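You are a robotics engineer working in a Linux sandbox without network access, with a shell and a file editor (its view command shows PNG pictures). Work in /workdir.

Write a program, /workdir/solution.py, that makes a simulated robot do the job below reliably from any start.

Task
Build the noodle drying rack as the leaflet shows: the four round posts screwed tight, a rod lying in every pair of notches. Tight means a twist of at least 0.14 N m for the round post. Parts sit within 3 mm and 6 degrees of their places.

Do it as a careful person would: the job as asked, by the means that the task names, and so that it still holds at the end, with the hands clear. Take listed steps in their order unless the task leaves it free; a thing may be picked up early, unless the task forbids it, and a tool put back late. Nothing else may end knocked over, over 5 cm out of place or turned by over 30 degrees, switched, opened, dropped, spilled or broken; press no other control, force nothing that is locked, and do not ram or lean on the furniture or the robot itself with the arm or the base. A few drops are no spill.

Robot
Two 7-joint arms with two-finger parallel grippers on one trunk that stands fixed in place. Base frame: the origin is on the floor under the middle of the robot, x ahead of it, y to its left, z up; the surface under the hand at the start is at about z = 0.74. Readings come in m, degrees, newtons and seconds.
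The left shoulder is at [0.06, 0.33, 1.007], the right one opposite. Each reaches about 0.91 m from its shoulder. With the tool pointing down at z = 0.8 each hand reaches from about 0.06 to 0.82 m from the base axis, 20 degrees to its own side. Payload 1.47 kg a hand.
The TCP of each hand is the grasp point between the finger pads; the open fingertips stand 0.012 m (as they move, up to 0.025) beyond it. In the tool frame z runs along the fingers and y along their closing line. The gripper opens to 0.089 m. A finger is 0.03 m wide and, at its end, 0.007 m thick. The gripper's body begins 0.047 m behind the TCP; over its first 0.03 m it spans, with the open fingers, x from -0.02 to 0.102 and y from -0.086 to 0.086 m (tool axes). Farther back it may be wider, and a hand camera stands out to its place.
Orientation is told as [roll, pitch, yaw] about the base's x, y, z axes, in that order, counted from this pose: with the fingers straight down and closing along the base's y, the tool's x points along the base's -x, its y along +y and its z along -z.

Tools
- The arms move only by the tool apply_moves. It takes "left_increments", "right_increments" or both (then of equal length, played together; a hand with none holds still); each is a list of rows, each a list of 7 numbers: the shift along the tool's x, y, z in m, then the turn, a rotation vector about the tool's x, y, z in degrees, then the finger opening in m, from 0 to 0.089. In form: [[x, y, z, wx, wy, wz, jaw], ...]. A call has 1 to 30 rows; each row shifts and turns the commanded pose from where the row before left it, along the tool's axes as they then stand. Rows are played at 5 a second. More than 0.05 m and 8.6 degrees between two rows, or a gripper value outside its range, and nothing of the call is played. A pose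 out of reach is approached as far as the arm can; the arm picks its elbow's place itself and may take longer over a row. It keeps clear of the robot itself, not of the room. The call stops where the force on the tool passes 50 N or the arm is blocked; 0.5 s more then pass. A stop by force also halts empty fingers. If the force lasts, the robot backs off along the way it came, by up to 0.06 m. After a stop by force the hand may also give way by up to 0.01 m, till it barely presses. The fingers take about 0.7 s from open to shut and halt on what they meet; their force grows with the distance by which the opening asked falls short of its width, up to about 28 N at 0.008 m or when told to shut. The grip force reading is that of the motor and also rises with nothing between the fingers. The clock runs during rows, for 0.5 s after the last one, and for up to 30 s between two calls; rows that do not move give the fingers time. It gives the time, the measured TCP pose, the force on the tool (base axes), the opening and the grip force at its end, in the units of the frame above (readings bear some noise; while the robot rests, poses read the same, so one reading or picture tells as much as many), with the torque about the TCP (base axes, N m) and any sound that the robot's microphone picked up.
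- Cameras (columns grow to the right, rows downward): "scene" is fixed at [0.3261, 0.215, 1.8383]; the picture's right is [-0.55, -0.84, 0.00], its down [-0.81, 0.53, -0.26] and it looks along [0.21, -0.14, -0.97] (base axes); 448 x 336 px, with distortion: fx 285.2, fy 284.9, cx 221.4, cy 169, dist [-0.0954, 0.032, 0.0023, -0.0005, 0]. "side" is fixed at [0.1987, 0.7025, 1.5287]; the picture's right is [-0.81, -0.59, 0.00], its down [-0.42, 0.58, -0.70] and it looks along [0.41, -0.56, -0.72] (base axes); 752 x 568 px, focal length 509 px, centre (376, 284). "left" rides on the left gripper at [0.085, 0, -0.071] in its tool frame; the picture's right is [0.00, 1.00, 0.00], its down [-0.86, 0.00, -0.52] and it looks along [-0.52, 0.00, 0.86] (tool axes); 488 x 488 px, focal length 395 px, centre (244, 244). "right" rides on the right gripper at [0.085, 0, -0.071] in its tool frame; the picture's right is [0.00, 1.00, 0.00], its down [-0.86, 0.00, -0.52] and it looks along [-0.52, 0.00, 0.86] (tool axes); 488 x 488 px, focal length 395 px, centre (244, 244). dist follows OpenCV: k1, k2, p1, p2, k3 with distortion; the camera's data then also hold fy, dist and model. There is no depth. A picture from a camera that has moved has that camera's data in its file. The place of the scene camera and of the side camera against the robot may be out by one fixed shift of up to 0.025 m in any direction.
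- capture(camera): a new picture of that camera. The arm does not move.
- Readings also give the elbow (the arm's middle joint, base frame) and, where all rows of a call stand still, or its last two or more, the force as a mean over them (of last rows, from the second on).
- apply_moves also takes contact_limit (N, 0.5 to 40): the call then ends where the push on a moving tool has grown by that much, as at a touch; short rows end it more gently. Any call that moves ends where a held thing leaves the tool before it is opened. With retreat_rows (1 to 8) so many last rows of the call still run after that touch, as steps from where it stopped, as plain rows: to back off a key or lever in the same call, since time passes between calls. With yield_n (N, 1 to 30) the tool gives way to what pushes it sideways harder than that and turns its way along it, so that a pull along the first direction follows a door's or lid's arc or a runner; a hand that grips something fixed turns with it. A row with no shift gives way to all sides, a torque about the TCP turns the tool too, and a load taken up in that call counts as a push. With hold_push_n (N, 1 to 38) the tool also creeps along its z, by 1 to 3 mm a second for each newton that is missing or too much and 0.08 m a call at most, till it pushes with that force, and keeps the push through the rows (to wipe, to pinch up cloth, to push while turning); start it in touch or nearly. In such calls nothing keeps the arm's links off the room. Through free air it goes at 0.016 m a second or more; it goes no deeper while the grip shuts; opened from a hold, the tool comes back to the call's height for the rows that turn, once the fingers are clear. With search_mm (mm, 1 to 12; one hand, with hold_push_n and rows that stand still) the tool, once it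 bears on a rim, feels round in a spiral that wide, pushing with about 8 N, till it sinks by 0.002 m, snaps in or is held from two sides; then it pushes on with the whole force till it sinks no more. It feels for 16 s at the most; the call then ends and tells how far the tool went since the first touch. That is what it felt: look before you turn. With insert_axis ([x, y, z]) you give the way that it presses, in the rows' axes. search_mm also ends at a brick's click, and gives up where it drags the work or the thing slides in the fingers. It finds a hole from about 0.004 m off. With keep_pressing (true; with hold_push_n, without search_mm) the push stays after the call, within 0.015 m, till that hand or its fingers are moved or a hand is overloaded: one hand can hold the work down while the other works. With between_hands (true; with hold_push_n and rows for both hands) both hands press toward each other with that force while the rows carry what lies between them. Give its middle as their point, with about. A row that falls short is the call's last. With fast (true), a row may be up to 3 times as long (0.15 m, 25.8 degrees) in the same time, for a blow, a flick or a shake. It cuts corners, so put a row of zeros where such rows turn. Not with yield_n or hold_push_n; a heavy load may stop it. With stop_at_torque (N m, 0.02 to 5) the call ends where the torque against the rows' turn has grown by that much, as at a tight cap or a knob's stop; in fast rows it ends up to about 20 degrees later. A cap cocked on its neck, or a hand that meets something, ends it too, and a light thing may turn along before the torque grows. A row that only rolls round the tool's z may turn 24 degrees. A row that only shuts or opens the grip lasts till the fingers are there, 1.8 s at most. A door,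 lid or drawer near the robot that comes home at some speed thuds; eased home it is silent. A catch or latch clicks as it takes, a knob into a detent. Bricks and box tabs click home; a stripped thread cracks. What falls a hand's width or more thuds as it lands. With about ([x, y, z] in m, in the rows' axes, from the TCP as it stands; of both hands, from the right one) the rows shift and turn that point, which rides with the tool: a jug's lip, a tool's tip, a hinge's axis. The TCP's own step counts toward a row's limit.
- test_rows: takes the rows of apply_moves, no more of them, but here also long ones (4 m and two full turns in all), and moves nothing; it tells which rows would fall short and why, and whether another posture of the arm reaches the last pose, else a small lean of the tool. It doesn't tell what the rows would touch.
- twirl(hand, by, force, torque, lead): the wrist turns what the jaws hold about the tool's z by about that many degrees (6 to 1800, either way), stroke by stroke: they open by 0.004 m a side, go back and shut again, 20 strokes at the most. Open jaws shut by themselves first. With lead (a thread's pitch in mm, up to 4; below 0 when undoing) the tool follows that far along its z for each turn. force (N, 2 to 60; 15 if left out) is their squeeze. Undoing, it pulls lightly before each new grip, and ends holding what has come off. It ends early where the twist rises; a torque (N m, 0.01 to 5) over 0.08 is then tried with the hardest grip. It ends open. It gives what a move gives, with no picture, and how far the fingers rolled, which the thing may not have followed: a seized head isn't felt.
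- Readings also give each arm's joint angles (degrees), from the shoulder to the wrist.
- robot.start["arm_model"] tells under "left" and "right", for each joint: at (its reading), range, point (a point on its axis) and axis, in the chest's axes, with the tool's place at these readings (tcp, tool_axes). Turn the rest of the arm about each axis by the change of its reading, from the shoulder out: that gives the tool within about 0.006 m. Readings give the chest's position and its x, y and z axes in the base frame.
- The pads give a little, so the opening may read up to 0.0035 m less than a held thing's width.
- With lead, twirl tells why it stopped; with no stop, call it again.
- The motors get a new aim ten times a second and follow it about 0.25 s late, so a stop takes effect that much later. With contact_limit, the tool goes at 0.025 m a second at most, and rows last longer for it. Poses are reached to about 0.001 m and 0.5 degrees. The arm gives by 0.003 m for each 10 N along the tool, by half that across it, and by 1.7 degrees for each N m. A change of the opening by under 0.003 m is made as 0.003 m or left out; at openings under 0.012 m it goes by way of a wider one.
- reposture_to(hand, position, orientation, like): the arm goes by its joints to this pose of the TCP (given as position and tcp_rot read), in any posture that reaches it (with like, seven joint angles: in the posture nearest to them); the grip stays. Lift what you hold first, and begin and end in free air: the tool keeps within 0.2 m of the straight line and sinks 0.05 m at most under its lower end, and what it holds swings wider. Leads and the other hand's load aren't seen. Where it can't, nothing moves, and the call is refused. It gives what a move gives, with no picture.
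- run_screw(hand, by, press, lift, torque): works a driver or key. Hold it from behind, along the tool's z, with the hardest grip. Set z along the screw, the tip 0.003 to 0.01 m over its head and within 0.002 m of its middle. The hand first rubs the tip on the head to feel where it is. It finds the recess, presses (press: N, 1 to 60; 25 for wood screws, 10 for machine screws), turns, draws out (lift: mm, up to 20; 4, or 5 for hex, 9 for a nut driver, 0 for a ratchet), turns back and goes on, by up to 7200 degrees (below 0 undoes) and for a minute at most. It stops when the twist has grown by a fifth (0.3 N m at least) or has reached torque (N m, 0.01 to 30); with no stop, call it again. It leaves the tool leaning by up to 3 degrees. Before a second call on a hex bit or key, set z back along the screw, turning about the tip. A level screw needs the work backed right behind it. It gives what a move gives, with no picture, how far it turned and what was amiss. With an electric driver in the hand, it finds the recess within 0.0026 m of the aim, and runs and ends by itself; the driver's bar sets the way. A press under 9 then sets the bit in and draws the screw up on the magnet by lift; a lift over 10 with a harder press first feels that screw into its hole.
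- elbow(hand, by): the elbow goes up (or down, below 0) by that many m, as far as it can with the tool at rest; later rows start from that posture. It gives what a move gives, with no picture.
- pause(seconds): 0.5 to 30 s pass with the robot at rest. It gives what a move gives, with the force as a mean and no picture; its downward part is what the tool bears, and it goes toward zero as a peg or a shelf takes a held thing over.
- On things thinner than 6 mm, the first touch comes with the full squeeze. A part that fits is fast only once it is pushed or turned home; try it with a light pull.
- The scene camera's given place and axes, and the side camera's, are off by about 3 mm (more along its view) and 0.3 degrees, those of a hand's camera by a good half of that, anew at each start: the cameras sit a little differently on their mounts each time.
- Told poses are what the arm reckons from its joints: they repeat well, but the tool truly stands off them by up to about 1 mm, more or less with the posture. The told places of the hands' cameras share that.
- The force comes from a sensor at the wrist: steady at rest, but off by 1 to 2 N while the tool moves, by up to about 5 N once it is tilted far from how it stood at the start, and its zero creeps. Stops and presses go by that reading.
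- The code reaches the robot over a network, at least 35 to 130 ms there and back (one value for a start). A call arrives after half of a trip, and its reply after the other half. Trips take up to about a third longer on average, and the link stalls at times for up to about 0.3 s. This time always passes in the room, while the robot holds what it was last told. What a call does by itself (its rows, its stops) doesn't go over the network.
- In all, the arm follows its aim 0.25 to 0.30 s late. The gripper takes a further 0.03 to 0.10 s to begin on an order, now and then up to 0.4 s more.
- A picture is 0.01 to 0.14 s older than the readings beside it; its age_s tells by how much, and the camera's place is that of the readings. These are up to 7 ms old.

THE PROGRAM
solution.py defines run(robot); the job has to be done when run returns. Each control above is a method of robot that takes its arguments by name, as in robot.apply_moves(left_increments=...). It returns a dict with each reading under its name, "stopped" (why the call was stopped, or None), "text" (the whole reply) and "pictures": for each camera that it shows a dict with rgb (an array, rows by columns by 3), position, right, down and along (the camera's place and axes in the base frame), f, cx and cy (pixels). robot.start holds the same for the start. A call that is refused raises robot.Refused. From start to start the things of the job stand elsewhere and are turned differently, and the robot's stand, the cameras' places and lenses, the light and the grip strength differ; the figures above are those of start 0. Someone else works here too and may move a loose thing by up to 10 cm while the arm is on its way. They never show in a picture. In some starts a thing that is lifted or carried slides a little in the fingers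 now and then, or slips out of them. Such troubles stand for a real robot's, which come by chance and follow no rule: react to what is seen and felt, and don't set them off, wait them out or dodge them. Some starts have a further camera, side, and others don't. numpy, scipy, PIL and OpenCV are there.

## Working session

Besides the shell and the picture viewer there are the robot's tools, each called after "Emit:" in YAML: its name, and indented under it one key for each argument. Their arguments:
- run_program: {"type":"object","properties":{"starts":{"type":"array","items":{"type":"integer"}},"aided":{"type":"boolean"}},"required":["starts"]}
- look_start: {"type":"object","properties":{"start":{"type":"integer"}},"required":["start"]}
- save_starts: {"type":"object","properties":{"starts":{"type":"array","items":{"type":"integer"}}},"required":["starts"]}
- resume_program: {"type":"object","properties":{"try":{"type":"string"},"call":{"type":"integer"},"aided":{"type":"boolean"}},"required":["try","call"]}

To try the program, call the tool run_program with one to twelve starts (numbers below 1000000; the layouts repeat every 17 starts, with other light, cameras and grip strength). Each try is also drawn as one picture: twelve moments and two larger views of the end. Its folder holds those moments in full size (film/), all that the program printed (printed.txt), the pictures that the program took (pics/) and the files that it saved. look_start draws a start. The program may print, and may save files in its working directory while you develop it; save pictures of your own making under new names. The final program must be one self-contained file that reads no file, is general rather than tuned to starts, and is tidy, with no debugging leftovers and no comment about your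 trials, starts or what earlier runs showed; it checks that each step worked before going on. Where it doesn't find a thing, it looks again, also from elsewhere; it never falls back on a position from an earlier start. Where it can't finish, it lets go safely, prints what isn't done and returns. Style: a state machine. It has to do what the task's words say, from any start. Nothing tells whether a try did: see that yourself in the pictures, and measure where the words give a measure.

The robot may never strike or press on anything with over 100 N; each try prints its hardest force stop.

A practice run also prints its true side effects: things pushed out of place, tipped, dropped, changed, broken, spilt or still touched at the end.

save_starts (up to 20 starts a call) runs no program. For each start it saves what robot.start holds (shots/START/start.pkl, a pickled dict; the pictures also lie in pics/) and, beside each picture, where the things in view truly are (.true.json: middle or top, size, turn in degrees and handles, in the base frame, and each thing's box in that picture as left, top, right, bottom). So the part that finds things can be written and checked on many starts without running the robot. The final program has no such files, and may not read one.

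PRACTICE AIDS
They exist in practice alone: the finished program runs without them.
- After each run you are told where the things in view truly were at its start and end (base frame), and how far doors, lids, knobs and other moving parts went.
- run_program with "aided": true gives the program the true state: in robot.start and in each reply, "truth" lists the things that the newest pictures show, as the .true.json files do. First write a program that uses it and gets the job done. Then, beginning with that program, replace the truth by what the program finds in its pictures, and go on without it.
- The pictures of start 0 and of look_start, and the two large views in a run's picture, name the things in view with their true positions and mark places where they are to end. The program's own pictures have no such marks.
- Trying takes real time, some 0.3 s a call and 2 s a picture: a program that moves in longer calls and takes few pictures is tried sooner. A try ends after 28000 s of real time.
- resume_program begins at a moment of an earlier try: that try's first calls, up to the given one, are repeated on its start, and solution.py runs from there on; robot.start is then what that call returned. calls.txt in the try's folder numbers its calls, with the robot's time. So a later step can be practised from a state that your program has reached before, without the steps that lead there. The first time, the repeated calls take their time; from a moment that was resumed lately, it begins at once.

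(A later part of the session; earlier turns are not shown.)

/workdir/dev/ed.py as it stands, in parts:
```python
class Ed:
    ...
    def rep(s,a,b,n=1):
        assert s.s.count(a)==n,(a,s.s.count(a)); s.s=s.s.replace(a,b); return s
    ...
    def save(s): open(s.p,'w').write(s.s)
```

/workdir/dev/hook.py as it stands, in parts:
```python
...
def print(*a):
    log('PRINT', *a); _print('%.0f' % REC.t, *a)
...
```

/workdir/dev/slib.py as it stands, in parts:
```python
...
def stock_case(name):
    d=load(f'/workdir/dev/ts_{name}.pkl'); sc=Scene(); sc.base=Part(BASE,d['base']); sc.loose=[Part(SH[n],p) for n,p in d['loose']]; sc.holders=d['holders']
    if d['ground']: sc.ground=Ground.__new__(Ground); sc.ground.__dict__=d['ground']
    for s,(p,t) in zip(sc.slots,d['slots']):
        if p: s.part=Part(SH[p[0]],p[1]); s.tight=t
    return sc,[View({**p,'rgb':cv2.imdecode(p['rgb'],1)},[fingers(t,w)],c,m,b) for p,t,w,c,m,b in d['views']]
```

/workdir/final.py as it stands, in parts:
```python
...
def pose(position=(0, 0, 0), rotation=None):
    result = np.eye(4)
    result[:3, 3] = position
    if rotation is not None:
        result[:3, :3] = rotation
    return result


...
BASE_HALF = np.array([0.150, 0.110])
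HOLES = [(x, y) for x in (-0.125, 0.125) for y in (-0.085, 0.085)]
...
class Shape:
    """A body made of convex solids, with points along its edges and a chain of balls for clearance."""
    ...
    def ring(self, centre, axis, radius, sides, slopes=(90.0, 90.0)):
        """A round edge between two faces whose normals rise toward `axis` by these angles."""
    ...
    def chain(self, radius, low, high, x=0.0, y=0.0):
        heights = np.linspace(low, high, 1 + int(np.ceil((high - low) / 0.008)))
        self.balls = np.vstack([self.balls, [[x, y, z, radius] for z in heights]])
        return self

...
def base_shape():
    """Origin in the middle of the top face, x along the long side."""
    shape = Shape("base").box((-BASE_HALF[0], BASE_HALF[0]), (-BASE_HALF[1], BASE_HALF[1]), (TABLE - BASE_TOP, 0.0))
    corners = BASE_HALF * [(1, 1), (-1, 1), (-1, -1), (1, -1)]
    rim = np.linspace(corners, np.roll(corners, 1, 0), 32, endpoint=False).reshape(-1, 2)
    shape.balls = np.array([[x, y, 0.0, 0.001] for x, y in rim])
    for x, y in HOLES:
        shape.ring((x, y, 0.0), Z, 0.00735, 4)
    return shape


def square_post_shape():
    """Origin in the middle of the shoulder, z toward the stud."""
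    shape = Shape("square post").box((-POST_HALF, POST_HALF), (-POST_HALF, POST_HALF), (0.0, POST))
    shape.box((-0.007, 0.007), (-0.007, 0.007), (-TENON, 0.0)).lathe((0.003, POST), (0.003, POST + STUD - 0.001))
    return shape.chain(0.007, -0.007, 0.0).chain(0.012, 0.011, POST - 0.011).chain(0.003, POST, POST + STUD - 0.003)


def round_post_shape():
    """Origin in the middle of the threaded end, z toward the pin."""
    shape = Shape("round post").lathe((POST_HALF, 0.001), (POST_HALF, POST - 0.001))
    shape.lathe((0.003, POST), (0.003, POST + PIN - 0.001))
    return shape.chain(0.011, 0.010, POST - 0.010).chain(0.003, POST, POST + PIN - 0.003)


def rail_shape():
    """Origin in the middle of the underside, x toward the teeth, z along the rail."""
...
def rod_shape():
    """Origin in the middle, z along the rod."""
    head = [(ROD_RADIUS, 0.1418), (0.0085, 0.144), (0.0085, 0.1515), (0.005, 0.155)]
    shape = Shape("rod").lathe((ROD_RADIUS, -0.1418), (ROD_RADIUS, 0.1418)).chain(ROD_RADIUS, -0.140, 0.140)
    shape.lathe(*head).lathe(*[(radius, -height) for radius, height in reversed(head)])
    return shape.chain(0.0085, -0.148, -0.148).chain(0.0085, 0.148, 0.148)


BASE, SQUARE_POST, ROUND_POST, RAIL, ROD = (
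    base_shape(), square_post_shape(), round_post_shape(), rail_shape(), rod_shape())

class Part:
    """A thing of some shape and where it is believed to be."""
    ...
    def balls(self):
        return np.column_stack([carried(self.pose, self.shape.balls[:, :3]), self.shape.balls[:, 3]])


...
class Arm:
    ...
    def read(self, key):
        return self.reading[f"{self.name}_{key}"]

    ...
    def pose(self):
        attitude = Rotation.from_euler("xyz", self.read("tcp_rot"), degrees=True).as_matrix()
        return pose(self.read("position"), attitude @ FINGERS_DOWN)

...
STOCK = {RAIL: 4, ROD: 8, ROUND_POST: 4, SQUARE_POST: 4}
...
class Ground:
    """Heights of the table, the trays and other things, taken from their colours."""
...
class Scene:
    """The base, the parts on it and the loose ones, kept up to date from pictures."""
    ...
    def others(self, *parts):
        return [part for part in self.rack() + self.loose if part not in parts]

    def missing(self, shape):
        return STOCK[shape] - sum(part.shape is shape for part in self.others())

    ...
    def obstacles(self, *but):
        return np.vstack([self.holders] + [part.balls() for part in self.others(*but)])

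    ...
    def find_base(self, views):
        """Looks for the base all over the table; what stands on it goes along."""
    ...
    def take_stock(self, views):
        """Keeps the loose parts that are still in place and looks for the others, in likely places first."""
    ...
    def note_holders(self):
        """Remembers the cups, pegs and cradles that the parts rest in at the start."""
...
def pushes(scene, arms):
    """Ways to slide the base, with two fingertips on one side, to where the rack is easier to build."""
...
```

```bash
cd /workdir && cat dev/ed.py && python3 - <<'EOF'
exec(open('dev/ed.py').read())
Ed('b_parts').rep('''    corners = BASE_HALF * [(1, 1), (-1, 1), (-1, -1), (1, -1)]
    rim = np.linspace(corners, np.roll(corners, 1, 0), 32, endpoint=False).reshape(-1, 2)
    shape.balls = np.array([[x, y, 0.0, 0.001] for x, y in rim])
    for x, y in HOLES:
        shape.ring((x, y, 0.0), Z, 0.00735, 4)
    return shape
''','''    for x, y in HOLES:
        shape.ring((x, y, 0.0), Z, 0.00735, 4)
    for x, y in itertools.product((-0.1, 0.0, 0.1), (-0.06, 0.0, 0.06)):
        shape.chain(0.013, -0.013, -0.013, x, y)
    return shape


def rim_shape():
    """The upper edge of the base, as something to keep clear of."""
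    shape, corners = Shape("rim"), BASE_HALF * [(1, 1), (-1, 1), (-1, -1), (1, -1)]
    for x, y in np.linspace(corners, np.roll(corners, 1, 0), 32, endpoint=False).reshape(-1, 2):
        shape.chain(0.001, 0.0, 0.0, x, y)
    return shape
''').rep('''BASE, SQUARE_POST, ROUND_POST, RAIL, ROD = (
    base_shape(), square_post_shape(), round_post_shape(), rail_shape(), rod_shape())''','''BASE, RIM, SQUARE_POST, ROUND_POST, RAIL, ROD = (
    base_shape(), rim_shape(), square_post_shape(), round_post_shape(), rail_shape(), rod_shape())''').save()
Ed('e_scene').rep('''        return np.vstack([self.holders] + [part.balls() for part in self.others(*but)])''','''        parts = [Part(RIM, part.pose) if part is self.base else part for part in self.others(*but)]
        return np.vstack([self.holders] + [part.balls() for part in parts])''').save()
EOF
./build.sh; cat dev/slib.py; cat dev/hook.py; cat build.sh; ls dev
```

```text
class Ed:
    def __init__(s,name): s.p=f'/workdir/src/{name}.py'; s.s=open(s.p).read()
    def rep(s,a,b,n=1):
        assert s.s.count(a)==n,(a,s.s.count(a)); s.s=s.s.replace(a,b); return s
    def between(s,a,b,new):
        i=s.s.index(a); j=s.s.index(b,i); s.s=s.s[:i]+new+s.s[j:]; return s
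    def save(s): open(s.p,'w').write(s.s)
2250 final.py
exec(open('/workdir/dev/vlib.py').read())
SH={s.name:s for s in (BASE,SQUARE_POST,ROUND_POST,RAIL,ROD)}
class FakeRobot: start={'left_width':0.089,'right_width':0.089,'left_tcp_rot':[0,0,0],'right_tcp_rot':[0,0,0],'left_position':[.4,.1,1.1],'right_position':[.4,-.1,1.1]}
arms=[Arm(FakeRobot,'right'),Arm(FakeRobot,'left')]
def saved_scene(name):
    d=load(f'/workdir/dev/sc_{name}.pkl'); sc=Scene(); sc.base=Part(BASE,d['base']); sc.loose=[Part(SH[n],p) for n,p in d['loose']]; sc.holders=d['holders']
    sc.ground=Ground.__new__(Ground); sc.ground.__dict__=d['ground']
    for s,(p,t) in zip(sc.slots,d['slots']):
        if p: s.part=Part(SH[p[0]],p[1]); s.tight=t
    return sc
def scene_of(s):
    b,L,h,g=load('/workdir/dev/scenes.pkl')[s]; sc=Scene(); sc.base=Part(BASE,b); sc.loose=[Part(SH[n],p) for n,p in L]; sc.holders=h
    sc.ground=Ground.__new__(Ground); sc.ground.__dict__=g; return sc
def plot(sc,f='v/a.png',extra=()):
    S=4; h=sc.ground.heights
    im=np.dstack([np.where(h>0.75,60,np.where(h>0.741,150,200))]*3).astype(np.uint8); im=cv2.resize(im,None,fx=2,fy=2,interpolation=cv2.INTER_NEAREST)
    px=lambda p:(int((p[1]+0.76)/0.001),int((p[0]-0.24)/0.001))
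    cv2.polylines(im,[np.array([px(carried(sc.base.pose,(x*.15,y*.11,0))) for x,y in ((1,1),(1,-1),(-1,-1),(-1,1))])],True,(0,0,0))
    cv2.line(im,px((sc.ground.edge,-1)),px((sc.ground.edge,1)),(255,0,0))
    for b in sc.holders: cv2.circle(im,px(b),int(b[3]*1000),(255,255,0),1)
    for p in sc.others(sc.base)+list(extra):
        for b in p.balls(): cv2.circle(im,px(b),int(b[3]*1000),(0,0,255) if p in sc.loose else (0,160,0) if p in extra else (0,90,160),1)
    if os.path.exists(f): os.remove(f)
    cv2.imwrite(f,im[::-1,::-1])
def stock_case(name):
    d=load(f'/workdir/dev/ts_{name}.pkl'); sc=Scene(); sc.base=Part(BASE,d['base']); sc.loose=[Part(SH[n],p) for n,p in d['loose']]; sc.holders=d['holders']
    if d['ground']: sc.ground=Ground.__new__(Ground); sc.ground.__dict__=d['ground']
    for s,(p,t) in zip(sc.slots,d['slots']):
        if p: s.part=Part(SH[p[0]],p[1]); s.tight=t
    return sc,[View({**p,'rgb':cv2.imdecode(p['rgb'],1)},[fingers(t,w)],c,m,b) for p,t,w,c,m,b in d['views']]


# ==== DEV HOOK
import pickle, time, traceback, sys
np.set_printoptions(precision=4, suppress=True, linewidth=200)
LOG = []
class Recorder:
    def __init__(s, robot):
        s.r = robot; s.start = robot.start; s.Refused = robot.Refused; s.calls = []; s.t = 0.0; s.truth = robot.start.get('truth')
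        s.first = s.pack(robot.start); s.n = 0
    def pack(s, reply):
        out = {k: v for k, v in reply.items() if k not in ('pictures',)}
        out['pictures'] = {c: {**{k: v for k, v in p.items() if k != 'rgb'}, 'png': cv2.imencode('.png', p['rgb'])[1]} for c, p in (reply.get('pictures') or {}).items()}
        return out
    def __getattr__(s, name):
        def call(**kw):
            s.n += 1
            try:
                reply = getattr(s.r, name)(**kw)
            except s.r.Refused as e:
                s.calls.append((name, kw, str(e))); log('REFUSED', name, e); raise
            s.calls.append((name, kw, s.pack(reply))); s.t = reply.get('time_s', s.t)
            if reply.get('truth'): s.truth = reply['truth']
            if name == 'apply_moves':
                h = 'left' if 'left_increments' in kw else 'right'
                extra = [l for l in reply['text'].split('\n') if not l.startswith(('left', 'right', 'chest', 'time_s', 'stopped', 'truth')) and l.strip()]
                opts = {k: v for k, v in kw.items() if 'increments' not in k}
                log('   ', h[0], len(kw[h + '_increments']), 'p', reply[h + '_position'], reply[h + '_tcp_rot'], 'F', reply[h + '_ft_force'], 'T', reply[h + '_ft_torque'], 'w', reply[h + '_width'], 'j', np.round(reply[h + '_joint angles'])[[0, 2, 6]].astype(int), opts or '', (reply['stopped'] or '')[:90], str(extra)[:300] if extra else '')
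            elif name == 'test_rows' and any('short' in k for k in reply): log('    test_rows', reply['text'][:200])
            elif name == 'reposture_to': log('    reposture', kw['hand'], reply[kw['hand'] + '_position'], reply[kw['hand'] + '_tcp_rot'], reply[kw['hand'] + '_joint angles'], reply['stopped'] or '')
            elif name == 'capture': log('    capture', kw['camera'])
            return reply
        return call
REC = None
def log(*a):
    LOG.append('%4d %7.1f ' % (REC.n, REC.t) + ' '.join(str(x) for x in a))
_print = print
def print(*a):
    log('PRINT', *a); _print('%.0f' % REC.t, *a)
_fit = fit
VERBOSE = [True]
def fit(parts, views, others, frame, spread, *a, **k):
    f = _fit(parts, views, others, frame, spread, *a, **k)
    if VERBOSE[0]:
        c = frame[:3, 3]
        log('      fit', parts[0].shape.name, len(parts), 'views', len(views), 'score %.2f' % f.score, f.seen, 'at', c, 'd', np.round((carried(f.motion, c) - c) * 1000, 1), np.round(rotation_vector(f.motion[:3, :3]), 1))
    return f
_find_loose = Scene.find_loose
def find_loose(self, views, shape, floors, rests, tries):
    VERBOSE[0] = False; t = time.process_time()
    r = _find_loose(self, views, shape, floors, rests, tries)
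    log('      searched', shape.name, floors, '%.0fs' % (time.process_time() - t), sorted([round(s, 2) for s, _ in r], reverse=True)[:12])
    VERBOSE[0] = True
    return r
_admit = Scene.admit
def admit(self, matches, least):
    n = len(self.loose); _admit(self, matches, least)
    for p in self.loose[n:]:
        log('      found', p.shape.name, p.middle, 'axis', p.pose[:3, 2], 'x', p.pose[:3, 0], '%.2f' % [s for s, q in matches if q is p][0])
Scene.admit = admit
Scene.find_loose = find_loose
def _wrap(name):
    f = getattr(Builder, name)
    def g(self, *a):
        log(name.upper(), self.arm.name, self.slot or '')
        if name == 'approach':
            p = self.plan; log('    plan', p.arm.name, p.part.middle, 'cost %.1f' % p.cost, 'lean', lean_of(p.part.pose @ inverse(p.grip)), lean_of(p.goal @ inverse(p.grip)), 'grip', p.grip[:3, 3], self.purpose.name)
        if STOP(self, name): raise KeyboardInterrupt
        try:
            r = f(self, *a)
        except (Halted, REC.Refused):
            raise
        except Exception:
            _print(traceback.format_exc()[-1200:]); log(traceback.format_exc()); raise
        if name == 'final_twist': log('    twist %.3f' % r); TW.append(round(float(r), 2))
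        return r
    setattr(Builder, name, g)
TW = []
def STOP(self, name): return False
for _n in [s.name.lower() for s in State if s is not State.DONE] + ['final_twist', 'set_aside']: _wrap(_n)
BUILDER = None
def run(robot, dump=True):
    global REC, BUILDER
    REC = Recorder(robot); t = time.time(); c = time.process_time()
    BUILDER = b = Builder(REC)
    try:
        b.run()
    except KeyboardInterrupt:
        pass
    except Exception:
        _print(traceback.format_exc()[-1500:]); log(traceback.format_exc())
    finally:
        _print('sim %.0fs real %.0fs cpu %.0fs calls %d surveys %d halts %d shifts %d twists %s' % (REC.t, time.time() - t, time.process_time() - c, REC.n, b.surveys, b.halts, b.shifts, TW))
        if dump:
            open('log.txt', 'w').write('\n'.join(LOG) + '\n')
            pickle.dump((REC.first, REC.calls), open('calls.pkl', 'wb'))
#!/bin/bash
cd /workdir
cat src/a_head.py src/b_parts.py src/c_vision.py src/c2_search.py src/d_arm.py src/e_scene.py src/f_plan.py src/g_states.py > final.py
if [ "$1" = final ]; then cp final.py solution.py; else cat final.py dev/hook.py "$@" > solution.py; fi
python3 -m py_compile solution.py && (python3 -m pyflakes final.py 2>/dev/null; wc -l final.py)
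c1.py
c2.py
cases.txt
chk.py
drop.py
drops.py
e1.py
e10.py
e2.py
e3.py
e4.py
e5.py
e6.py
e7.py
e8.py
e9.py
ed.py
geo.py
ground_022_start114.pkl
ground_022_start115.pkl
ground_022_start116.pkl
ground_022_start117.pkl
ground_022_start118.pkl
ground_022_start125.pkl
ground_022_start127.pkl
ground_022_start129.pkl
ground_022_start130.pkl
ground_023_start0.pkl
ground_023_start10.pkl
ground_023_start4.pkl
ground_023_start7.pkl
hook.py
j1.py
j2.py
lg
mc.py
mcd.py
mem.py
mounts.pkl
mt.py
o1.py
p1.py
p2.py
p3.py
p4.py
pushed_1.pkl
pushed_10.pkl
pushed_14.pkl
pushed_15.pkl
pushed_16.pkl
pushed_2.pkl
pushed_4.pkl
pushed_5.pkl
pushed_7.pkl
pushed_9.pkl
r1.py
r2.py
r3.py
r4.py
r5.py
reach.py
reg.py
reg_new.pkl
reg_new2.pkl
reg_new3.pkl
reg_old.pkl
reg_old.txt
regc.py
replay.py
resume.py
s1.py
s2.py
s3.py
sc_022_start115_728.pkl
sc_022_start116_236.pkl
sc_024_start12_818.pkl
sc_024_start12_855.pkl
sc_024_start3_811.pkl
sc_024_start3_848.pkl
sc_026_start0_323.pkl
sc_026_start0_433.pkl
sc_026_start0_470.pkl
sc_026_start11_708.pkl
sc_026_start1_1494.pkl
sc_026_start4_826.pkl
sc_026_start5_498.pkl
sc_027_start10_787.pkl
sc_027_start14_1011.pkl
sc_027_start14_930.pkl
sc_027_start14_974.pkl
sc_027_start15_1280.pkl
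sc_027_start15_1330.pkl
sc_027_start7_282.pkl
sc_gutter.pkl
scd.py
scenes.pkl
scenes_bk2.pkl
scenes_old.pkl
show.py
sim.py
slib.py
slips.py
src_017
src_022
src_023
src_024
src_026
src_027
src_030
t1.py
t2.py
t3.py
t4.py
t5.py
t6.py
t7.py
t8.py
t9.py
tr.py
ts_022_start114_52.pkl
ts_022_start115_52.pkl
ts_022_start116_51.pkl
ts_022_start117_52.pkl
ts_022_start118_50.pkl
ts_022_start125_52.pkl
ts_022_start127_52.pkl
ts_022_start129_51.pkl
ts_022_start130_51.pkl
ts_023_start0_1007.pkl
ts_023_start0_1064.pkl
ts_023_start0_1230.pkl
ts_023_start0_1313.pkl
ts_023_start0_1358.pkl
ts_023_start0_1403.pkl
ts_023_start0_1441.pkl
ts_023_start0_1482.pkl
ts_023_start0_158.pkl
ts_023_start0_209.pkl
ts_023_start0_318.pkl
ts_023_start0_402.pkl
ts_023_start0_51.pkl
ts_023_start0_523.pkl
ts_023_start0_673.pkl
ts_023_start0_725.pkl
ts_023_start0_844.pkl
ts_023_start0_963.pkl
ts_023_start10_153.pkl
ts_023_start10_201.pkl
ts_023_start10_255.pkl
ts_023_start10_292.pkl
ts_023_start10_329.pkl
ts_023_start10_52.pkl
ts_023_start4_137.pkl
ts_023_start4_262.pkl
ts_023_start4_347.pkl
ts_023_start4_424.pkl
ts_023_start4_480.pkl
ts_023_start4_51.pkl
ts_023_start4_829.pkl
ts_023_start4_937.pkl
ts_023_start4_982.pkl
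ts_023_start7_180.pkl
ts_023_start7_323.pkl
ts_023_start7_378.pkl
ts_023_start7_415.pkl
ts_023_start7_453.pkl
ts_023_start7_52.pkl
ts_024_start12_134.pkl
ts_024_start12_217.pkl
ts_024_start12_348.pkl
ts_024_start12_446.pkl
ts_024_start12_51.pkl
ts_024_start12_590.pkl
ts_024_start12_855.pkl
ts_024_start12_970.pkl
ts_024_start3_174.pkl
ts_024_start3_241.pkl
ts_024_start3_367.pkl
ts_024_start3_473.pkl
ts_024_start3_51.pkl
ts_024_start3_611.pkl
ts_024_start3_848.pkl
ts_026_start0_219.pkl
ts_026_start0_323.pkl
ts_026_start0_433.pkl
ts_026_start0_470.pkl
ts_026_start0_51.pkl
ts_026_start11_166.pkl
ts_026_start11_271.pkl
ts_026_start11_390.pkl
ts_026_start11_52.pkl
ts_026_start11_579.pkl
ts_026_start11_708.pkl
ts_026_start1_1210.pkl
ts_026_start1_1254.pkl
ts_026_start1_1339.pkl
ts_026_start1_134.pkl
ts_026_start1_1417.pkl
ts_026_start1_1494.pkl
ts_026_start1_1556.pkl
ts_026_start1_1593.pkl
ts_026_start1_1630.pkl
ts_026_start1_1667.pkl
ts_026_start1_175.pkl
ts_026_start1_212.pkl
ts_026_start1_297.pkl
ts_026_start1_405.pkl
ts_026_start1_504.pkl
ts_026_start1_51.pkl
ts_026_start1_600.pkl
ts_026_start1_972.pkl
ts_026_start4_213.pkl
ts_026_start4_51.pkl
ts_026_start4_511.pkl
ts_026_start4_625.pkl
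ts_026_start4_826.pkl
ts_026_start4_871.pkl
ts_026_start5_116.pkl
ts_026_start5_49.pkl
ts_026_start5_498.pkl
ts_026_start5_665.pkl
ts_027_start10_1072.pkl
ts_027_start10_140.pkl
ts_027_start10_251.pkl
ts_027_start10_317.pkl
ts_027_start10_420.pkl
ts_027_start10_52.pkl
ts_027_start10_547.pkl
ts_027_start10_787.pkl
ts_027_start10_824.pkl
ts_027_start10_859.pkl
ts_027_start13_1101.pkl
ts_027_start13_120.pkl
ts_027_start13_1201.pkl
ts_027_start13_1238.pkl
ts_027_start13_1276.pkl
ts_027_start13_158.pkl
ts_027_start13_262.pkl
ts_027_start13_374.pkl
ts_027_start13_51.pkl
ts_027_start13_560.pkl
ts_027_start13_804.pkl
ts_027_start13_999.pkl
ts_027_start14_1011.pkl
ts_027_start14_154.pkl
ts_027_start14_309.pkl
ts_027_start14_451.pkl
ts_027_start14_51.pkl
ts_027_start14_571.pkl
ts_027_start14_687.pkl
ts_027_start14_797.pkl
ts_027_start14_842.pkl
ts_027_start14_886.pkl
ts_027_start14_930.pkl
ts_027_start14_974.pkl
ts_027_start15_1197.pkl
ts_027_start15_120.pkl
ts_027_start15_1280.pkl
ts_027_start15_1330.pkl
ts_027_start15_1368.pkl
ts_027_start15_1405.pkl
ts_027_start15_207.pkl
ts_027_start15_274.pkl
ts_027_start15_482.pkl
ts_027_start15_52.pkl
ts_027_start15_603.pkl
ts_027_start15_744.pkl
ts_027_start15_929.pkl
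ts_027_start7_1049.pkl
ts_027_start7_122.pkl
ts_027_start7_282.pkl
ts_027_start7_326.pkl
ts_027_start7_370.pkl
ts_027_start7_52.pkl
ts_027_start7_539.pkl
ts_027_start7_655.pkl
ts_027_start7_852.pkl
ts_027_start8_1004.pkl
ts_027_start8_1048.pkl
ts_027_start8_1093.pkl
ts_027_start8_1137.pkl
ts_027_start8_1183.pkl
ts_027_start8_1222.pkl
ts_027_start8_1266.pkl
ts_027_start8_1309.pkl
ts_027_start8_1354.pkl
ts_027_start8_1399.pkl
ts_027_start8_152.pkl
ts_027_start8_248.pkl
ts_027_start8_317.pkl
ts_027_start8_488.pkl
ts_027_start8_51.pkl
ts_027_start8_645.pkl
ts_027_start8_774.pkl
ts_027_start8_837.pkl
ts_rv_022_start117_0147.pkl
ts_rv_022_start117_0186.pkl
ts_rv_022_start117_0298.pkl
ts_rv_022_start117_0605.pkl
ts_rv_022_start117_0646.pkl
ts_rv_022_start117_0688.pkl
ts_rv_022_start117_0714.pkl
ts_rv_022_start117_0814.pkl
ts_rv_022_start125_0089.pkl
ts_rv_022_start125_0126.pkl
ts_rv_022_start125_0222.pkl
ts_rv_022_start125_0264.pkl
ts_rv_022_start125_0360.pkl
ts_rv_022_start125_0700.pkl
ts_rv_022_start125_0739.pkl
ts_rv_022_start125_0785.pkl
ts_rv_022_start125_0809.pkl
ts_rv_022_start125_0852.pkl
ts_rv_022_start125_0896.pkl
ts_rv_022_start125_0959.pkl
ts_rv_022_start125_1063.pkl
ts_rv_022_start127_0146.pkl
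ts_rv_022_start127_0188.pkl
ts_rv_022_start127_0282.pkl
ts_rv_022_start127_0487.pkl
ts_rv_022_start127_0528.pkl
ts_rv_022_start127_0566.pkl
ts_rv_022_start127_0717.pkl
ts_rv_022_start127_0756.pkl
ts_rv_022_start127_0856.pkl
ts_rv_022_start130_0147.pkl
ts_rv_022_start130_0187.pkl
ts_rv_022_start130_0282.pkl
ts_rv_022_start130_0305.pkl
ts_rv_022_start130_0343.pkl
ts_rv_022_start130_0736.pkl
ts_rv_022_start130_0760.pkl
ts_rv_022_start130_0800.pkl
ts_rv_022_start130_0876.pkl
ts_rv_022_start130_0917.pkl
ts_rv_022_start130_0948.pkl
ts_rv_022_start130_1000.pkl
ts_rv_022_start130_1037.pkl
ts_rv_022_start130_1075.pkl
ts_rv_022_start130_1112.pkl
u1.py
u2.py
u3.py
u4.py
u5.py
u6.py
vlib.py
w1.py
w2.py
x1.py
x1_do.py
xlib.py
```

```bash
cd /workdir && cat dev/vlib.py | head -20; cat > dev/fb.py <<'EOF'
exec(open('/workdir/dev/slib.py').read())
for name in ('027_start7_52','027_start13_51'):
    sc,views=stock_case(name); b=sc.base.pose.copy(); n=Scene()
    print(name,n.find_base(views),np.round((n.base.pose-b)[:3,3]*1000,1))
    n.base=Part(BASE,b); n.take_stock(views); n.ground=Ground(views,n.base,n.loose); n.note_holders()
    print({s.name:n.missing(s) for s in STOCK}, len(n.obstacles()), len(n.obstacles(n.base)), next(pushes(n,arms),None) is not None)
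EOF
python3 dev/fb.py; python3 dev/p2.py 1 5 2>&1 | tail -20
```

```text
import pickle,sys,os,time,glob
for _f in ('a_head','b_parts','c_vision','c2_search','d_arm','e_scene','f_plan','g_states'):
    if os.path.exists(f'/workdir/src/{_f}.py'): exec(compile(open(f'/workdir/src/{_f}.py').read(),_f,'exec'))
np.set_printoptions(precision=4,suppress=True,linewidth=170)
def load(f): return pickle.load(open(f,'rb'))
def mkview(p,mount=np.eye(4),bal=np.ones(3)): return View(p,[fingers(p['tool'],p['width'])],p.get('arm','left'),mount,bal)
def lying(yaw,roll=0): return turn(Z,yaw)@LYING@turn(Z,roll)
def true_parts(T):
    P=[]
    for t in T:
        c=np.array(t['centre'])
        if 'base' in t['name']: P.append(Part(BASE,pose([c[0],c[1],BASE_TOP],turn(Z,t['yaw']))))
        elif 'square' in t['name']:
            P.append(Part(SQUARE_POST,pose([c[0],c[1],TRAY+TENON],turn(Z,t['yaw'])))); P.append(Part(ROUND_POST,pose([c[0]-0.053,c[1],TRAY])))
        elif 'rail' in t['name']:
            R=lying(t['yaw']+90,0 if c[2]>0.755 else 90); P.append(Part(RAIL,pose(c-0.0125*R[:,0],R)))
        elif 'rod' in t['name']: P.append(Part(ROD,pose(c,lying(t['yaw']))))
    return P
def draw(view,parts,others=(),scale=2,im=None,col=(0,255,0)):
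    if im is None: im=cv2.resize(view.colour[:,:,::-1],None,fx=scale,fy=scale,interpolation=cv2.INTER_CUBIC).clip(0,255).astype(np.uint8)
027_start7_52 True [-0.  -0.2  0. ]
{'rail': 0, 'rod': 0, 'round post': 0, 'square post': 0} 908 780 True
027_start13_51 True [0.2 0.8 0. ]
{'rail': 0, 'rod': 0, 'round post': 0, 'square post': 0} 908 780 False
 NONE step 6, rail at [0.125, 0.0, 0.206] on the base [array([ 0.564, -0.541,  0.751])]
  detour ('right', array([ 0.696, -0.616,  0.746])) 0.28871965408325195
1  2:r22/22 2:r15/15 2:r15/15 2:r15/16 3:r15/15 3:r0/0 4:l0/0(0.15) 4:l0/0(0.18) 4:l0/0(0.22) 4:l0/0(0.25) 5:r30/30 5:r8/8 5:r8/8 5:r8/8 6:r22/22 7:l0/0(0.28) 7:l8/8(0.31) 7:l8/8(0.34) 7:l8/17(0.38)
 NONE step 6, rail at [0.125, 0.0, 0.206] on the base [array([ 0.569, -0.543,  0.752])]
  detour ('right', array([ 0.624, -0.616,  0.746])) 0.30462050437927246
5  2:r0/0 2:r0/0 2:r8/8 2:r0/1 3:r0/0 3:r0/0 4:l0/15(0.15) 4:l0/0(0.18) 4:l0/0(0.21) 4:l0/0(0.24) 5:r0/0 5:r0/0 5:r15/15 5:r0/0 6:r2/0 7:l0/15(0.28) 7:l0/15(0.31) 7:l0/0(0.34) 7:l0/0(0.41)
```

Emit:
run_program:
  starts: [135,136]
  aided: true

```text
start 135: the program ran to its end; ended at 1711 s after 837 calls; force stops 0; side effects: none; picture: runs/031_start135/film.png
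truly, at the start (base frame, m): noodle rack base middle [0.671, -0.069, 0.753], turned -163.0 degrees; square post middle [0.793, -0.29, 0.817], turned -90.0 degrees; square post middle [0.793, -0.35, 0.817], turned -90.0 degrees; square post middle [0.793, -0.41, 0.817], turned -90.0 degrees; square post middle [0.793, -0.47, 0.817], turned -90.0 degrees; notched rail middle [0.598, -0.29, 0.76], turned -90.0 degrees; notched rail middle [0.555, -0.339, 0.76], turned 88.0 degrees; notched rail middle [0.598, -0.41, 0.76], turned -90.0 degrees; notched rail middle [0.589, -0.49, 0.76], turned 95.0 degrees; drying rod middle [0.646, 0.376, 0.762], turned 3.0 degrees; drying rod middle [0.648, 0.344, 0.762], turned 3.0 degrees; drying rod middle [0.649, 0.312, 0.762], turned 3.0 degrees; drying rod middle [0.651, 0.28, 0.762], turned 3.0 degrees; drying rod middle [0.652, 0.248, 0.762], turned 3.0 degrees; drying rod middle [0.654, 0.216, 0.762], turned 3.0 degrees; drying rod middle [0.656, 0.184, 0.762], turned 3.0 degrees
truly, at the end (base frame, m): noodle rack base middle [0.555, -0.065, 0.753], turned 170.0 degrees; square post middle [0.664, -0.171, 0.82], turned -103.0 degrees; square post middle [0.693, -0.003, 0.821], turned -103.0 degrees; square post middle [0.446, 0.04, 0.82], turned -13.0 degrees; square post middle [0.417, -0.128, 0.82], turned -103.0 degrees; notched rail middle [0.678, -0.086, 0.873], turned -9.0 degrees; notched rail middle [0.432, -0.043, 0.873], turned 170.0 degrees; notched rail middle [0.679, -0.086, 0.984], turned -10.0 degrees; notched rail middle [0.432, -0.045, 0.984], turned 171.0 degrees; drying rod middle [0.564, -0.014, 0.994], turned -9.0 degrees; drying rod middle [0.559, -0.048, 0.994], turned -9.0 degrees; drying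 rod middle [0.553, -0.082, 0.994], turned -9.0 degrees; drying rod middle [0.548, -0.115, 0.994], turned -9.0 degrees; drying rod middle [0.564, -0.015, 0.883], turned -10.0 degrees; drying rod middle [0.558, -0.048, 0.883], turned -10.0 degrees; drying rod middle [0.553, -0.081, 0.883], turned -10.0 degrees
99 not found: {'rod': 1}
1663 step 7, rod at [0.0, 0.051, 0.228] on the base: not seated
1711 the rack is built
sim 1711s real 1460s cpu 440s calls 837 surveys 2 halts 0 shifts 2 twists [0.23, 0.22, 0.21, 0.24]

start 136: the program ran to its end; ended at 1857 s after 938 calls; force stops 0; side effects: none; picture: runs/031_start136/film.png
truly, at the start (base frame, m): noodle rack base middle [0.558, 0.048, 0.753], turned -99.0 degrees; square post middle [0.643, -0.19, 0.817], turned -90.0 degrees; square post middle [0.643, -0.25, 0.817], turned -90.0 degrees; square post middle [0.643, -0.31, 0.817], turned -90.0 degrees; square post middle [0.643, -0.37, 0.817], turned -90.0 degrees; notched rail middle [0.448, -0.19, 0.76], turned -90.0 degrees; notched rail middle [0.448, -0.25, 0.76], turned -90.0 degrees; notched rail middle [0.448, -0.31, 0.76], turned -90.0 degrees; notched rail middle [0.448, -0.37, 0.76], turned -90.0 degrees; drying rod middle [0.505, 0.472, 0.762], turned 0.0 degrees; drying rod middle [0.505, 0.44, 0.762], turned 0.0 degrees; drying rod middle [0.505, 0.408, 0.762], turned 0.0 degrees; drying rod middle [0.505, 0.376, 0.762], turned 0.0 degrees; drying rod middle [0.505, 0.344, 0.762], turned 0.0 degrees; drying rod middle [0.505, 0.312, 0.762], turned 0.0 degrees; drying rod middle [0.505, 0.28, 0.762], turned 0.0 degrees
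truly, at the end (base frame, m): noodle rack base middle [0.444, 0.044, 0.753], turned -85.0 degrees; square post middle [0.517, 0.176, 0.82], turned -88.0 degrees; square post middle [0.348, 0.161, 0.82], turned 2.0 degrees; square post middle [0.54, -0.073, 0.821], turned -88.0 degrees; square post middle [0.371, -0.088, 0.821], turned -88.0 degrees; notched rail middle [0.457, -0.081, 0.984], turned -85.0 degrees; notched rail middle [0.434, 0.169, 0.984], turned -85.0 degrees; notched rail middle [0.433, 0.168, 0.873], turned -85.0 degrees; notched rail middle [0.457, -0.081, 0.873], turned -84.0 degrees; drying rod middle [0.395, 0.04, 0.994], turned -85.0 degrees; drying rod middle [0.429, 0.043, 0.994], turned -85.0 degrees; drying rod middle [0.463, 0.047, 0.994], turned -85.0 degrees; drying rod middle [0.496, 0.049, 0.994], turned -85.0 degrees; drying rod middle [0.395, 0.038, 0.883], turned -85.0 degrees; drying rod middle [0.429, 0.042, 0.883], turned -85.0 degrees; drying rod middle [0.496, 0.048, 0.883], turned -85.0 degrees
310 stopped while trying to take the part: the fingers met something on the way down
448 stopped while trying to bring it over its place and look at both: stopped in row 7 (right hand): the held thing left the tool; the commanded pose is now the measured one
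449 a rail slipped out of the fingers
1595 stopped while trying to bring it over its place and look at both: stopped in row 4 (left hand): the held thing left the tool; the commanded pose is now the measured one
1596 a rod slipped out of the fingers
1857 the rack is built
sim 1857s real 1243s cpu 132s calls 938 surveys 4 halts 3 shifts 1 twists [0.25, 0.21, 0.22, 0.2]
```

```bash
cd /workdir && cp -r src dev/src_031 && cat dev/chk.py && cat dev/lg && grep -n "PRINT" runs/031_start135/log.txt runs/031_start136/log.txt; grep -n "searched\|found rod" runs/031_start135/log.txt | head -40
```

```text
"""chk.py < compact truth: name | base x y yaw | posts x y ... | rails x y z ... | rods x y z ...  (mm)"""
import sys,numpy as np
for line in sys.stdin:
    if not line.strip(): continue
    n,b,p,r,d=line.split('|'); f=lambda s,k:np.array(s.split(),float).reshape(-1,k)
    b=f(b,3)[0]; p=f(p,2); r=f(r,3); d=f(d,3)
    best=None
    for yaw in b[2]+np.linspace(-.5,.5,21):
        a=np.radians(yaw); R=np.array([[np.cos(a),np.sin(a)],[-np.sin(a),np.cos(a)]])
        q=(p-b[:2])@R.T; e=q-np.sign(q)*(125,85); c=np.clip(e.mean(0)*0.7,-.5,.5); s=((e-c)**2).sum()
        if best is None or s<best[0]: best=(s,R,c,e-c)
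    _,R,c,e=best
    q=(r[:,:2]-b[:2])@R.T-c; er=q-np.sign(q)*(125,0)
    q=(d[:,:2]-b[:2])@R.T-c; N=np.array([-51,-17,17,51]); ed=q-np.c_[0*q[:,0],N[np.abs(q[:,1:]-N).argmin(1)]]
    L=lambda e:np.linalg.norm(e,axis=1)
    print(n,'posts %.1f rails %.1f'%(L(e).max(),L(er).max()),'frames x %.1f'%er[:,0].mean(),'rods',' '.join('%s(%.1f,%.1f)%s'%('U' if z>900 else 'L',x,y,'!' if np.hypot(x,y)>2.5 else '') for (x,y),z in zip(ed,d[:,2])))
#!/bin/bash
# lg folder from_call to_call [width]
awk -v a=$2 -v b=$3 '$1+0>=a && $1+0<=b' runs/$1/log.txt | grep -v "    capture" | sed -e 's/ on the base//' -e 's/stopped in row \([0-9]*\) (.* hand): the force on.*/TOUCH \1/' -e 's/stopped in row \([0-9]*\) (.* hand): the torque.*/TORQUE \1/' -e "s/{'contact_limit': \([0-9.]*\)}/cl\1/" -e "s/{'stop_at_torque': \([0-9.]*\)}/st/" -e "s/, 'insert_axis[^}]*}/}/" -e 's/, / /g' -e 's/   */ /g' | cut -c1-${4:-170}
runs/031_start135/log.txt:91:  51    98.9 PRINT not found: {'rod': 1}
runs/031_start135/log.txt:1357: 807  1663.4 PRINT step 7, rod at [0.0, 0.051, 0.228] on the base: not seated
runs/031_start135/log.txt:1433: 837  1711.0 PRINT the rack is built
runs/031_start136/log.txt:265: 150   309.7 PRINT stopped while trying to take the part: the fingers met something on the way down
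runs/031_start136/log.txt:431: 226   447.6 PRINT stopped while trying to bring it over its place and look at both: stopped in row 7 (right hand): the held thing left the tool; the commanded pose is now the measured one
runs/031_start136/log.txt:434: 227   448.6 PRINT a rail slipped out of the fingers
runs/031_start136/log.txt:1358: 797  1594.6 PRINT stopped while trying to bring it over its place and look at both: stopped in row 4 (left hand): the held thing left the tool; the commanded pose is now the measured one
runs/031_start136/log.txt:1361: 798  1595.6 PRINT a rod slipped out of the fingers
runs/031_start136/log.txt:1605: 938  1857.3 PRINT the rack is built
66:  51    98.9       searched rail [0.747] 4s [np.float64(0.85), np.float64(0.84), np.float64(0.82), np.float64(0.82), np.float64(0.82), np.float64(0.82), np.float64(0.79), np.float64(0.79), np.float64(0.79), np.float64(0.62), np.float64(0.61), np.float64(0.61)]
71:  51    98.9       searched rod [0.747] 11s [np.float64(0.55), np.float64(0.55), np.float64(0.53), np.float64(0.52), np.float64(0.52), np.float64(0.5), np.float64(0.49), np.float64(0.49), np.float64(0.46), np.float64(0.46), np.float64(0.45), np.float64(0.45)]
72:  51    98.9       searched round post [0.747] 5s [np.float64(0.9), np.float64(0.88), np.float64(0.86), np.float64(0.82), np.float64(0.56), np.float64(0.56), np.float64(0.45)]
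77:  51    98.9       searched square post [0.747] 7s [np.float64(0.76), np.float64(0.73), np.float64(0.73), np.float64(0.73), np.float64(0.52), np.float64(0.45)]
82:  51    98.9       searched rod [0.744, 0.766] 26s [np.float64(0.55), np.float64(0.55), np.float64(0.54), np.float64(0.54), np.float64(0.53), np.float64(0.52), np.float64(0.5), np.float64(0.49), np.float64(0.48), np.float64(0.48), np.float64(0.46), np.float64(0.46)]
83:  51    98.9       searched rod [0.745, 0.766] 134s [np.float64(0.53), np.float64(0.52), np.float64(0.52), np.float64(0.5), np.float64(0.49), np.float64(0.46), np.float64(0.45)]
84:  51    98.9       found rod [0.6579 0.1841 0.7605] axis [ 0.9988  0.0496 -0.002 ] x [0.002  0.0001 1.    ] 0.55
85:  51    98.9       found rod [0.6561 0.2162 0.7604] axis [0.9988 0.0482 0.0034] x [-0.0034 -0.0002  1.    ] 0.54
86:  51    98.9       found rod [0.6498 0.3441 0.7611] axis [ 0.9989  0.0469 -0.0028] x [0.0028 0.0001 1.    ] 0.53
87:  51    98.9       found rod [0.6532 0.2803 0.7611] axis [0.9989 0.0467 0.0002] x [-0.0002 -0.      1.    ] 0.52
88:  51    98.9       found rod [0.6504 0.3121 0.7611] axis [0.9989 0.0474 0.0002] x [-0.0002 -0.      1.    ] 0.49
89:  51    98.9       found rod [0.6581 0.1518 0.7598] axis [0.9988 0.0477 0.0131] x [-0.0131 -0.0007  0.9999] 0.46
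90:  51    98.9       found rod [0.6628 0.2488 0.7609] axis [0.9988 0.0481 0.0017] x [-0.0017  0.      1.    ] 0.45
172:  88   178.0       found rod [0.6577 0.1837 0.7614] axis [0.9988 0.0484 0.0037] x [-0.0037 -0.0002  1.    ] 0.59
173:  88   178.0       found rod [0.6563 0.2158 0.7614] axis [0.9989 0.0475 0.0044] x [-0.0044 -0.0002  1.    ] 0.59
174:  88   178.0       searched rod [0.747] 14s [np.float64(0.55), np.float64(0.55), np.float64(0.54), np.float64(0.53), np.float64(0.53), np.float64(0.51), np.float64(0.5), np.float64(0.49), np.float64(0.49), np.float64(0.49), np.float64(0.48), np.float64(0.46)]
175:  88   178.0       searched rod [0.744, 0.766] 26s [np.float64(0.55), np.float64(0.55), np.float64(0.55), np.float64(0.55), np.float64(0.54), np.float64(0.53), np.float64(0.51), np.float64(0.5), np.float64(0.49), np.float64(0.49), np.float64(0.46), np.float64(0.45)]
176:  88   178.0       searched rod [0.745, 0.766] 133s [np.float64(0.55), np.float64(0.55), np.float64(0.54), np.float64(0.5), np.float64(0.5), np.float64(0.5), np.float64(0.49), np.float64(0.49), np.float64(0.49), np.float64(0.46)]
177:  88   178.0       found rod [0.6496 0.3442 0.761 ] axis [ 0.9989  0.0469 -0.0017] x [0.0017 0.0001 1.    ] 0.55
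178:  88   178.0       found rod [0.6531 0.2803 0.7608] axis [0.9989 0.0473 0.0003] x [-0.0003 -0.      1.    ] 0.55
179:  88   178.0       found rod [0.6541 0.2481 0.7607] axis [0.9988 0.0484 0.0055] x [-0.0055 -0.0003  1.    ] 0.55
180:  88   178.0       found rod [0.6507 0.3123 0.7611] axis [0.9989 0.0458 0.0005] x [-0.0005 -0.      1.    ] 0.53
181:  88   178.0       found rod [0.6587 0.1517 0.7606] axis [0.9989 0.0473 0.0077] x [-0.0077 -0.0004  1.    ] 0.51
182:  88   178.0       found rod [0.6605 0.3768 0.7606] axis [0.9988 0.048  0.0039] x [-0.0039 -0.0002  1.    ] 0.46
```

```bash
cd /workdir && cat dev/mt.py; dev/lg 031_start135 1 52 150 | grep -n "l " | head -40; grep -n "capture" runs/031_start135/log.txt | head -20; python3 dev/mt.py 031_start135 5 30 4 0.8
```

```text
"""mt.py run from to [cols] [scale] -> montage of captured pictures"""
import sys,pickle,cv2,numpy as np,os
run,a,b=sys.argv[1],int(sys.argv[2]),int(sys.argv[3]); cols=int(sys.argv[4]) if len(sys.argv)>4 else 4; sc=float(sys.argv[5]) if len(sys.argv)>5 else 0.8
first,calls=pickle.load(open(f'/workdir/runs/{run}/calls.pkl','rb')); ims=[]
for i,(n,k,r) in enumerate(calls,1):
    if a<=i<=b and n=='capture':
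        im=cv2.imdecode(r['pictures'][k['camera']]['png'],1)[...,::-1]; im=cv2.resize(im,None,fx=sc,fy=sc,interpolation=cv2.INTER_AREA if sc<1 else cv2.INTER_CUBIC)
        cv2.putText(im,f'{i}{k["camera"][0]}',(4,16),0,0.5,(0,255,255),1); ims.append(im)
while len(ims)%cols: ims.append(ims[0]*0)
if os.path.exists('/workdir/v/a.png'): os.remove('/workdir/v/a.png')
cv2.imwrite('/workdir/v/a.png',np.vstack([np.hstack(ims[i:i+cols]) for i in range(0,len(ims),cols)]))
1: 1 1.3 l 3 p [0.3904 0.0295 1.0799] [0.1 -0.3 0.0] F [0.0 -0.2 -0.2] T [0.04 -0.01 0.0] w 0.0887 j [ 32 9 -138] 
2: 2 7.8 l 29 p [0.3614 0.4712 1.1109] [5.3 13.9 -159.3] F [-0.1 0.2 0.1] T [-0.01 -0.02 0.02] w 0.0887 j [-24 -4 -8] 
16: 21 38.6 l 4 p [0.4596 0.4537 1.0869] [-0.2 27.7 -172.0] F [-0.1 0.0 0.1] T [0.01 -0.01 0.01] w 0.0887 j [-19 0 -14] 
17: 23 40.5 l 6 p [0.6689 0.4553 1.089] [0.1 28.2 -174.4] F [-0.2 -0.2 0.2] T [0.04 -0.05 0.0] w 0.0887 j [-16 3 -9] 
18: 25 43.3 l 6 p [0.6684 0.2624 1.087] [-0.1 28.2 177.0] F [0.0 0.1 0.2] T [0.01 0.01 0.01] w 0.0887 j [-4 11 6] 
19: 27 46.0 l 6 p [0.4586 0.2634 1.0875] [0.0 28.0 175.7] F [0.2 -0.4 0.0] T [0.05 0.02 0.04] w 0.0887 j [-2 10 1] 
20: 29 48.0 l 6 p [0.4595 0.0714 1.0882] [-0.2 28.0 164.1] F [0.0 0.7 0.1] T [-0.06 0.0 -0.01] w 0.0887 j [ 3 29 14] 
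22: 32 51.5 l 6 p [0.6696 0.069 1.0871] [0.1 27.8 169.1] F [-0.2 -0.1 -0.2] T [0.01 -0.04 0.02] w 0.0887 j [24 2 18] 
29: 34 57.0 l 7 p [0.5962 -0.0207 1.0496] [0.0 0.0 146.9] F [0.1 0.2 0.3] T [-0.03 0.02 0.0] w 0.0887 j [29 9 2] 
30: 35 61.0 l 17 p [0.5958 -0.0195 0.9603] [0.1 0.0 26.8] F [0.0 0.0 0.3] T [-0.01 -0.01 0.0] w 0.0887 j [ 16 28 -111] 
31: 37 65.3 l 17 p [0.5955 -0.0196 0.9602] [-0.1 -0.1 146.6] F [-0.3 -0.2 0.1] T [0.03 -0.05 -0.01] w 0.0887 j [28 8 2] 
32: 39 69.8 l 17 p [0.5955 -0.0199 0.96] [0.1 0.0 -93.3] F [0.0 0.1 -0.2] T [-0.02 0.0 0.01] w 0.0887 j [ 41 -12 116] 
33: 41 72.4 l 9 p [0.5917 -0.0179 1.0597] [0.2 0.0 -93.3] F [0.1 0.3 -0.3] T [-0.02 0.02 0.0] w 0.0887 j [ 39 -11 117] 
35: 42 76.9 l 16 p [0.3608 0.4704 1.1113] [5.2 14.1 -159.5] F [0.3 0.1 -0.4] T [0.01 0.01 0.01] w 0.0887 j [ 29 -34 23] 
47: 51 98.9 searched rail [0.747] 4s [np.float64(0.85) np.float64(0.84) np.float64(0.82) np.float64(0.82) np.float64(0.82) np.float64(0.82) np.float64(0.
48: 51 98.9 found rail [ 0.589 -0.4902 0.7596] axis [0.9959 0.0899 0.0008] x [-0.0029 0.0228 0.9997] 0.85
49: 51 98.9 found rail [ 0.5981 -0.2901 0.7596] axis [ 1. 0.001 -0.0016] x [0.0016 0.0032 1. ] 0.82
50: 51 98.9 found rail [ 0.5981 -0.4102 0.7593] axis [ 1. -0.0003 0.0005] x [-0.0005 0.0023 1. ] 0.82
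51: 51 98.9 found rail [ 0.555 -0.3391 0.7594] axis [ 0.9996 -0.0289 0.0001] x [-0.0001 0.0019 1. ] 0.79
9:   7    18.0     capture right
11:   9    20.1     capture right
13:  11    22.1     capture right
15:  13    24.3     capture right
18:  16    27.7     capture right
20:  18    30.4     capture right
24:  22    38.6     capture left
26:  24    40.5     capture left
28:  26    43.3     capture left
30:  28    46.0     capture left
33:  31    49.4     capture left
35:  33    51.5     capture left
44:  36    61.0     capture left
46:  38    65.3     capture left
48:  40    69.8     capture left
55:  46    88.0     capture right
57:  48    92.0     capture right
59:  50    96.2     capture right
95:  54   135.8     capture right
97:  56   138.6     capture right
```

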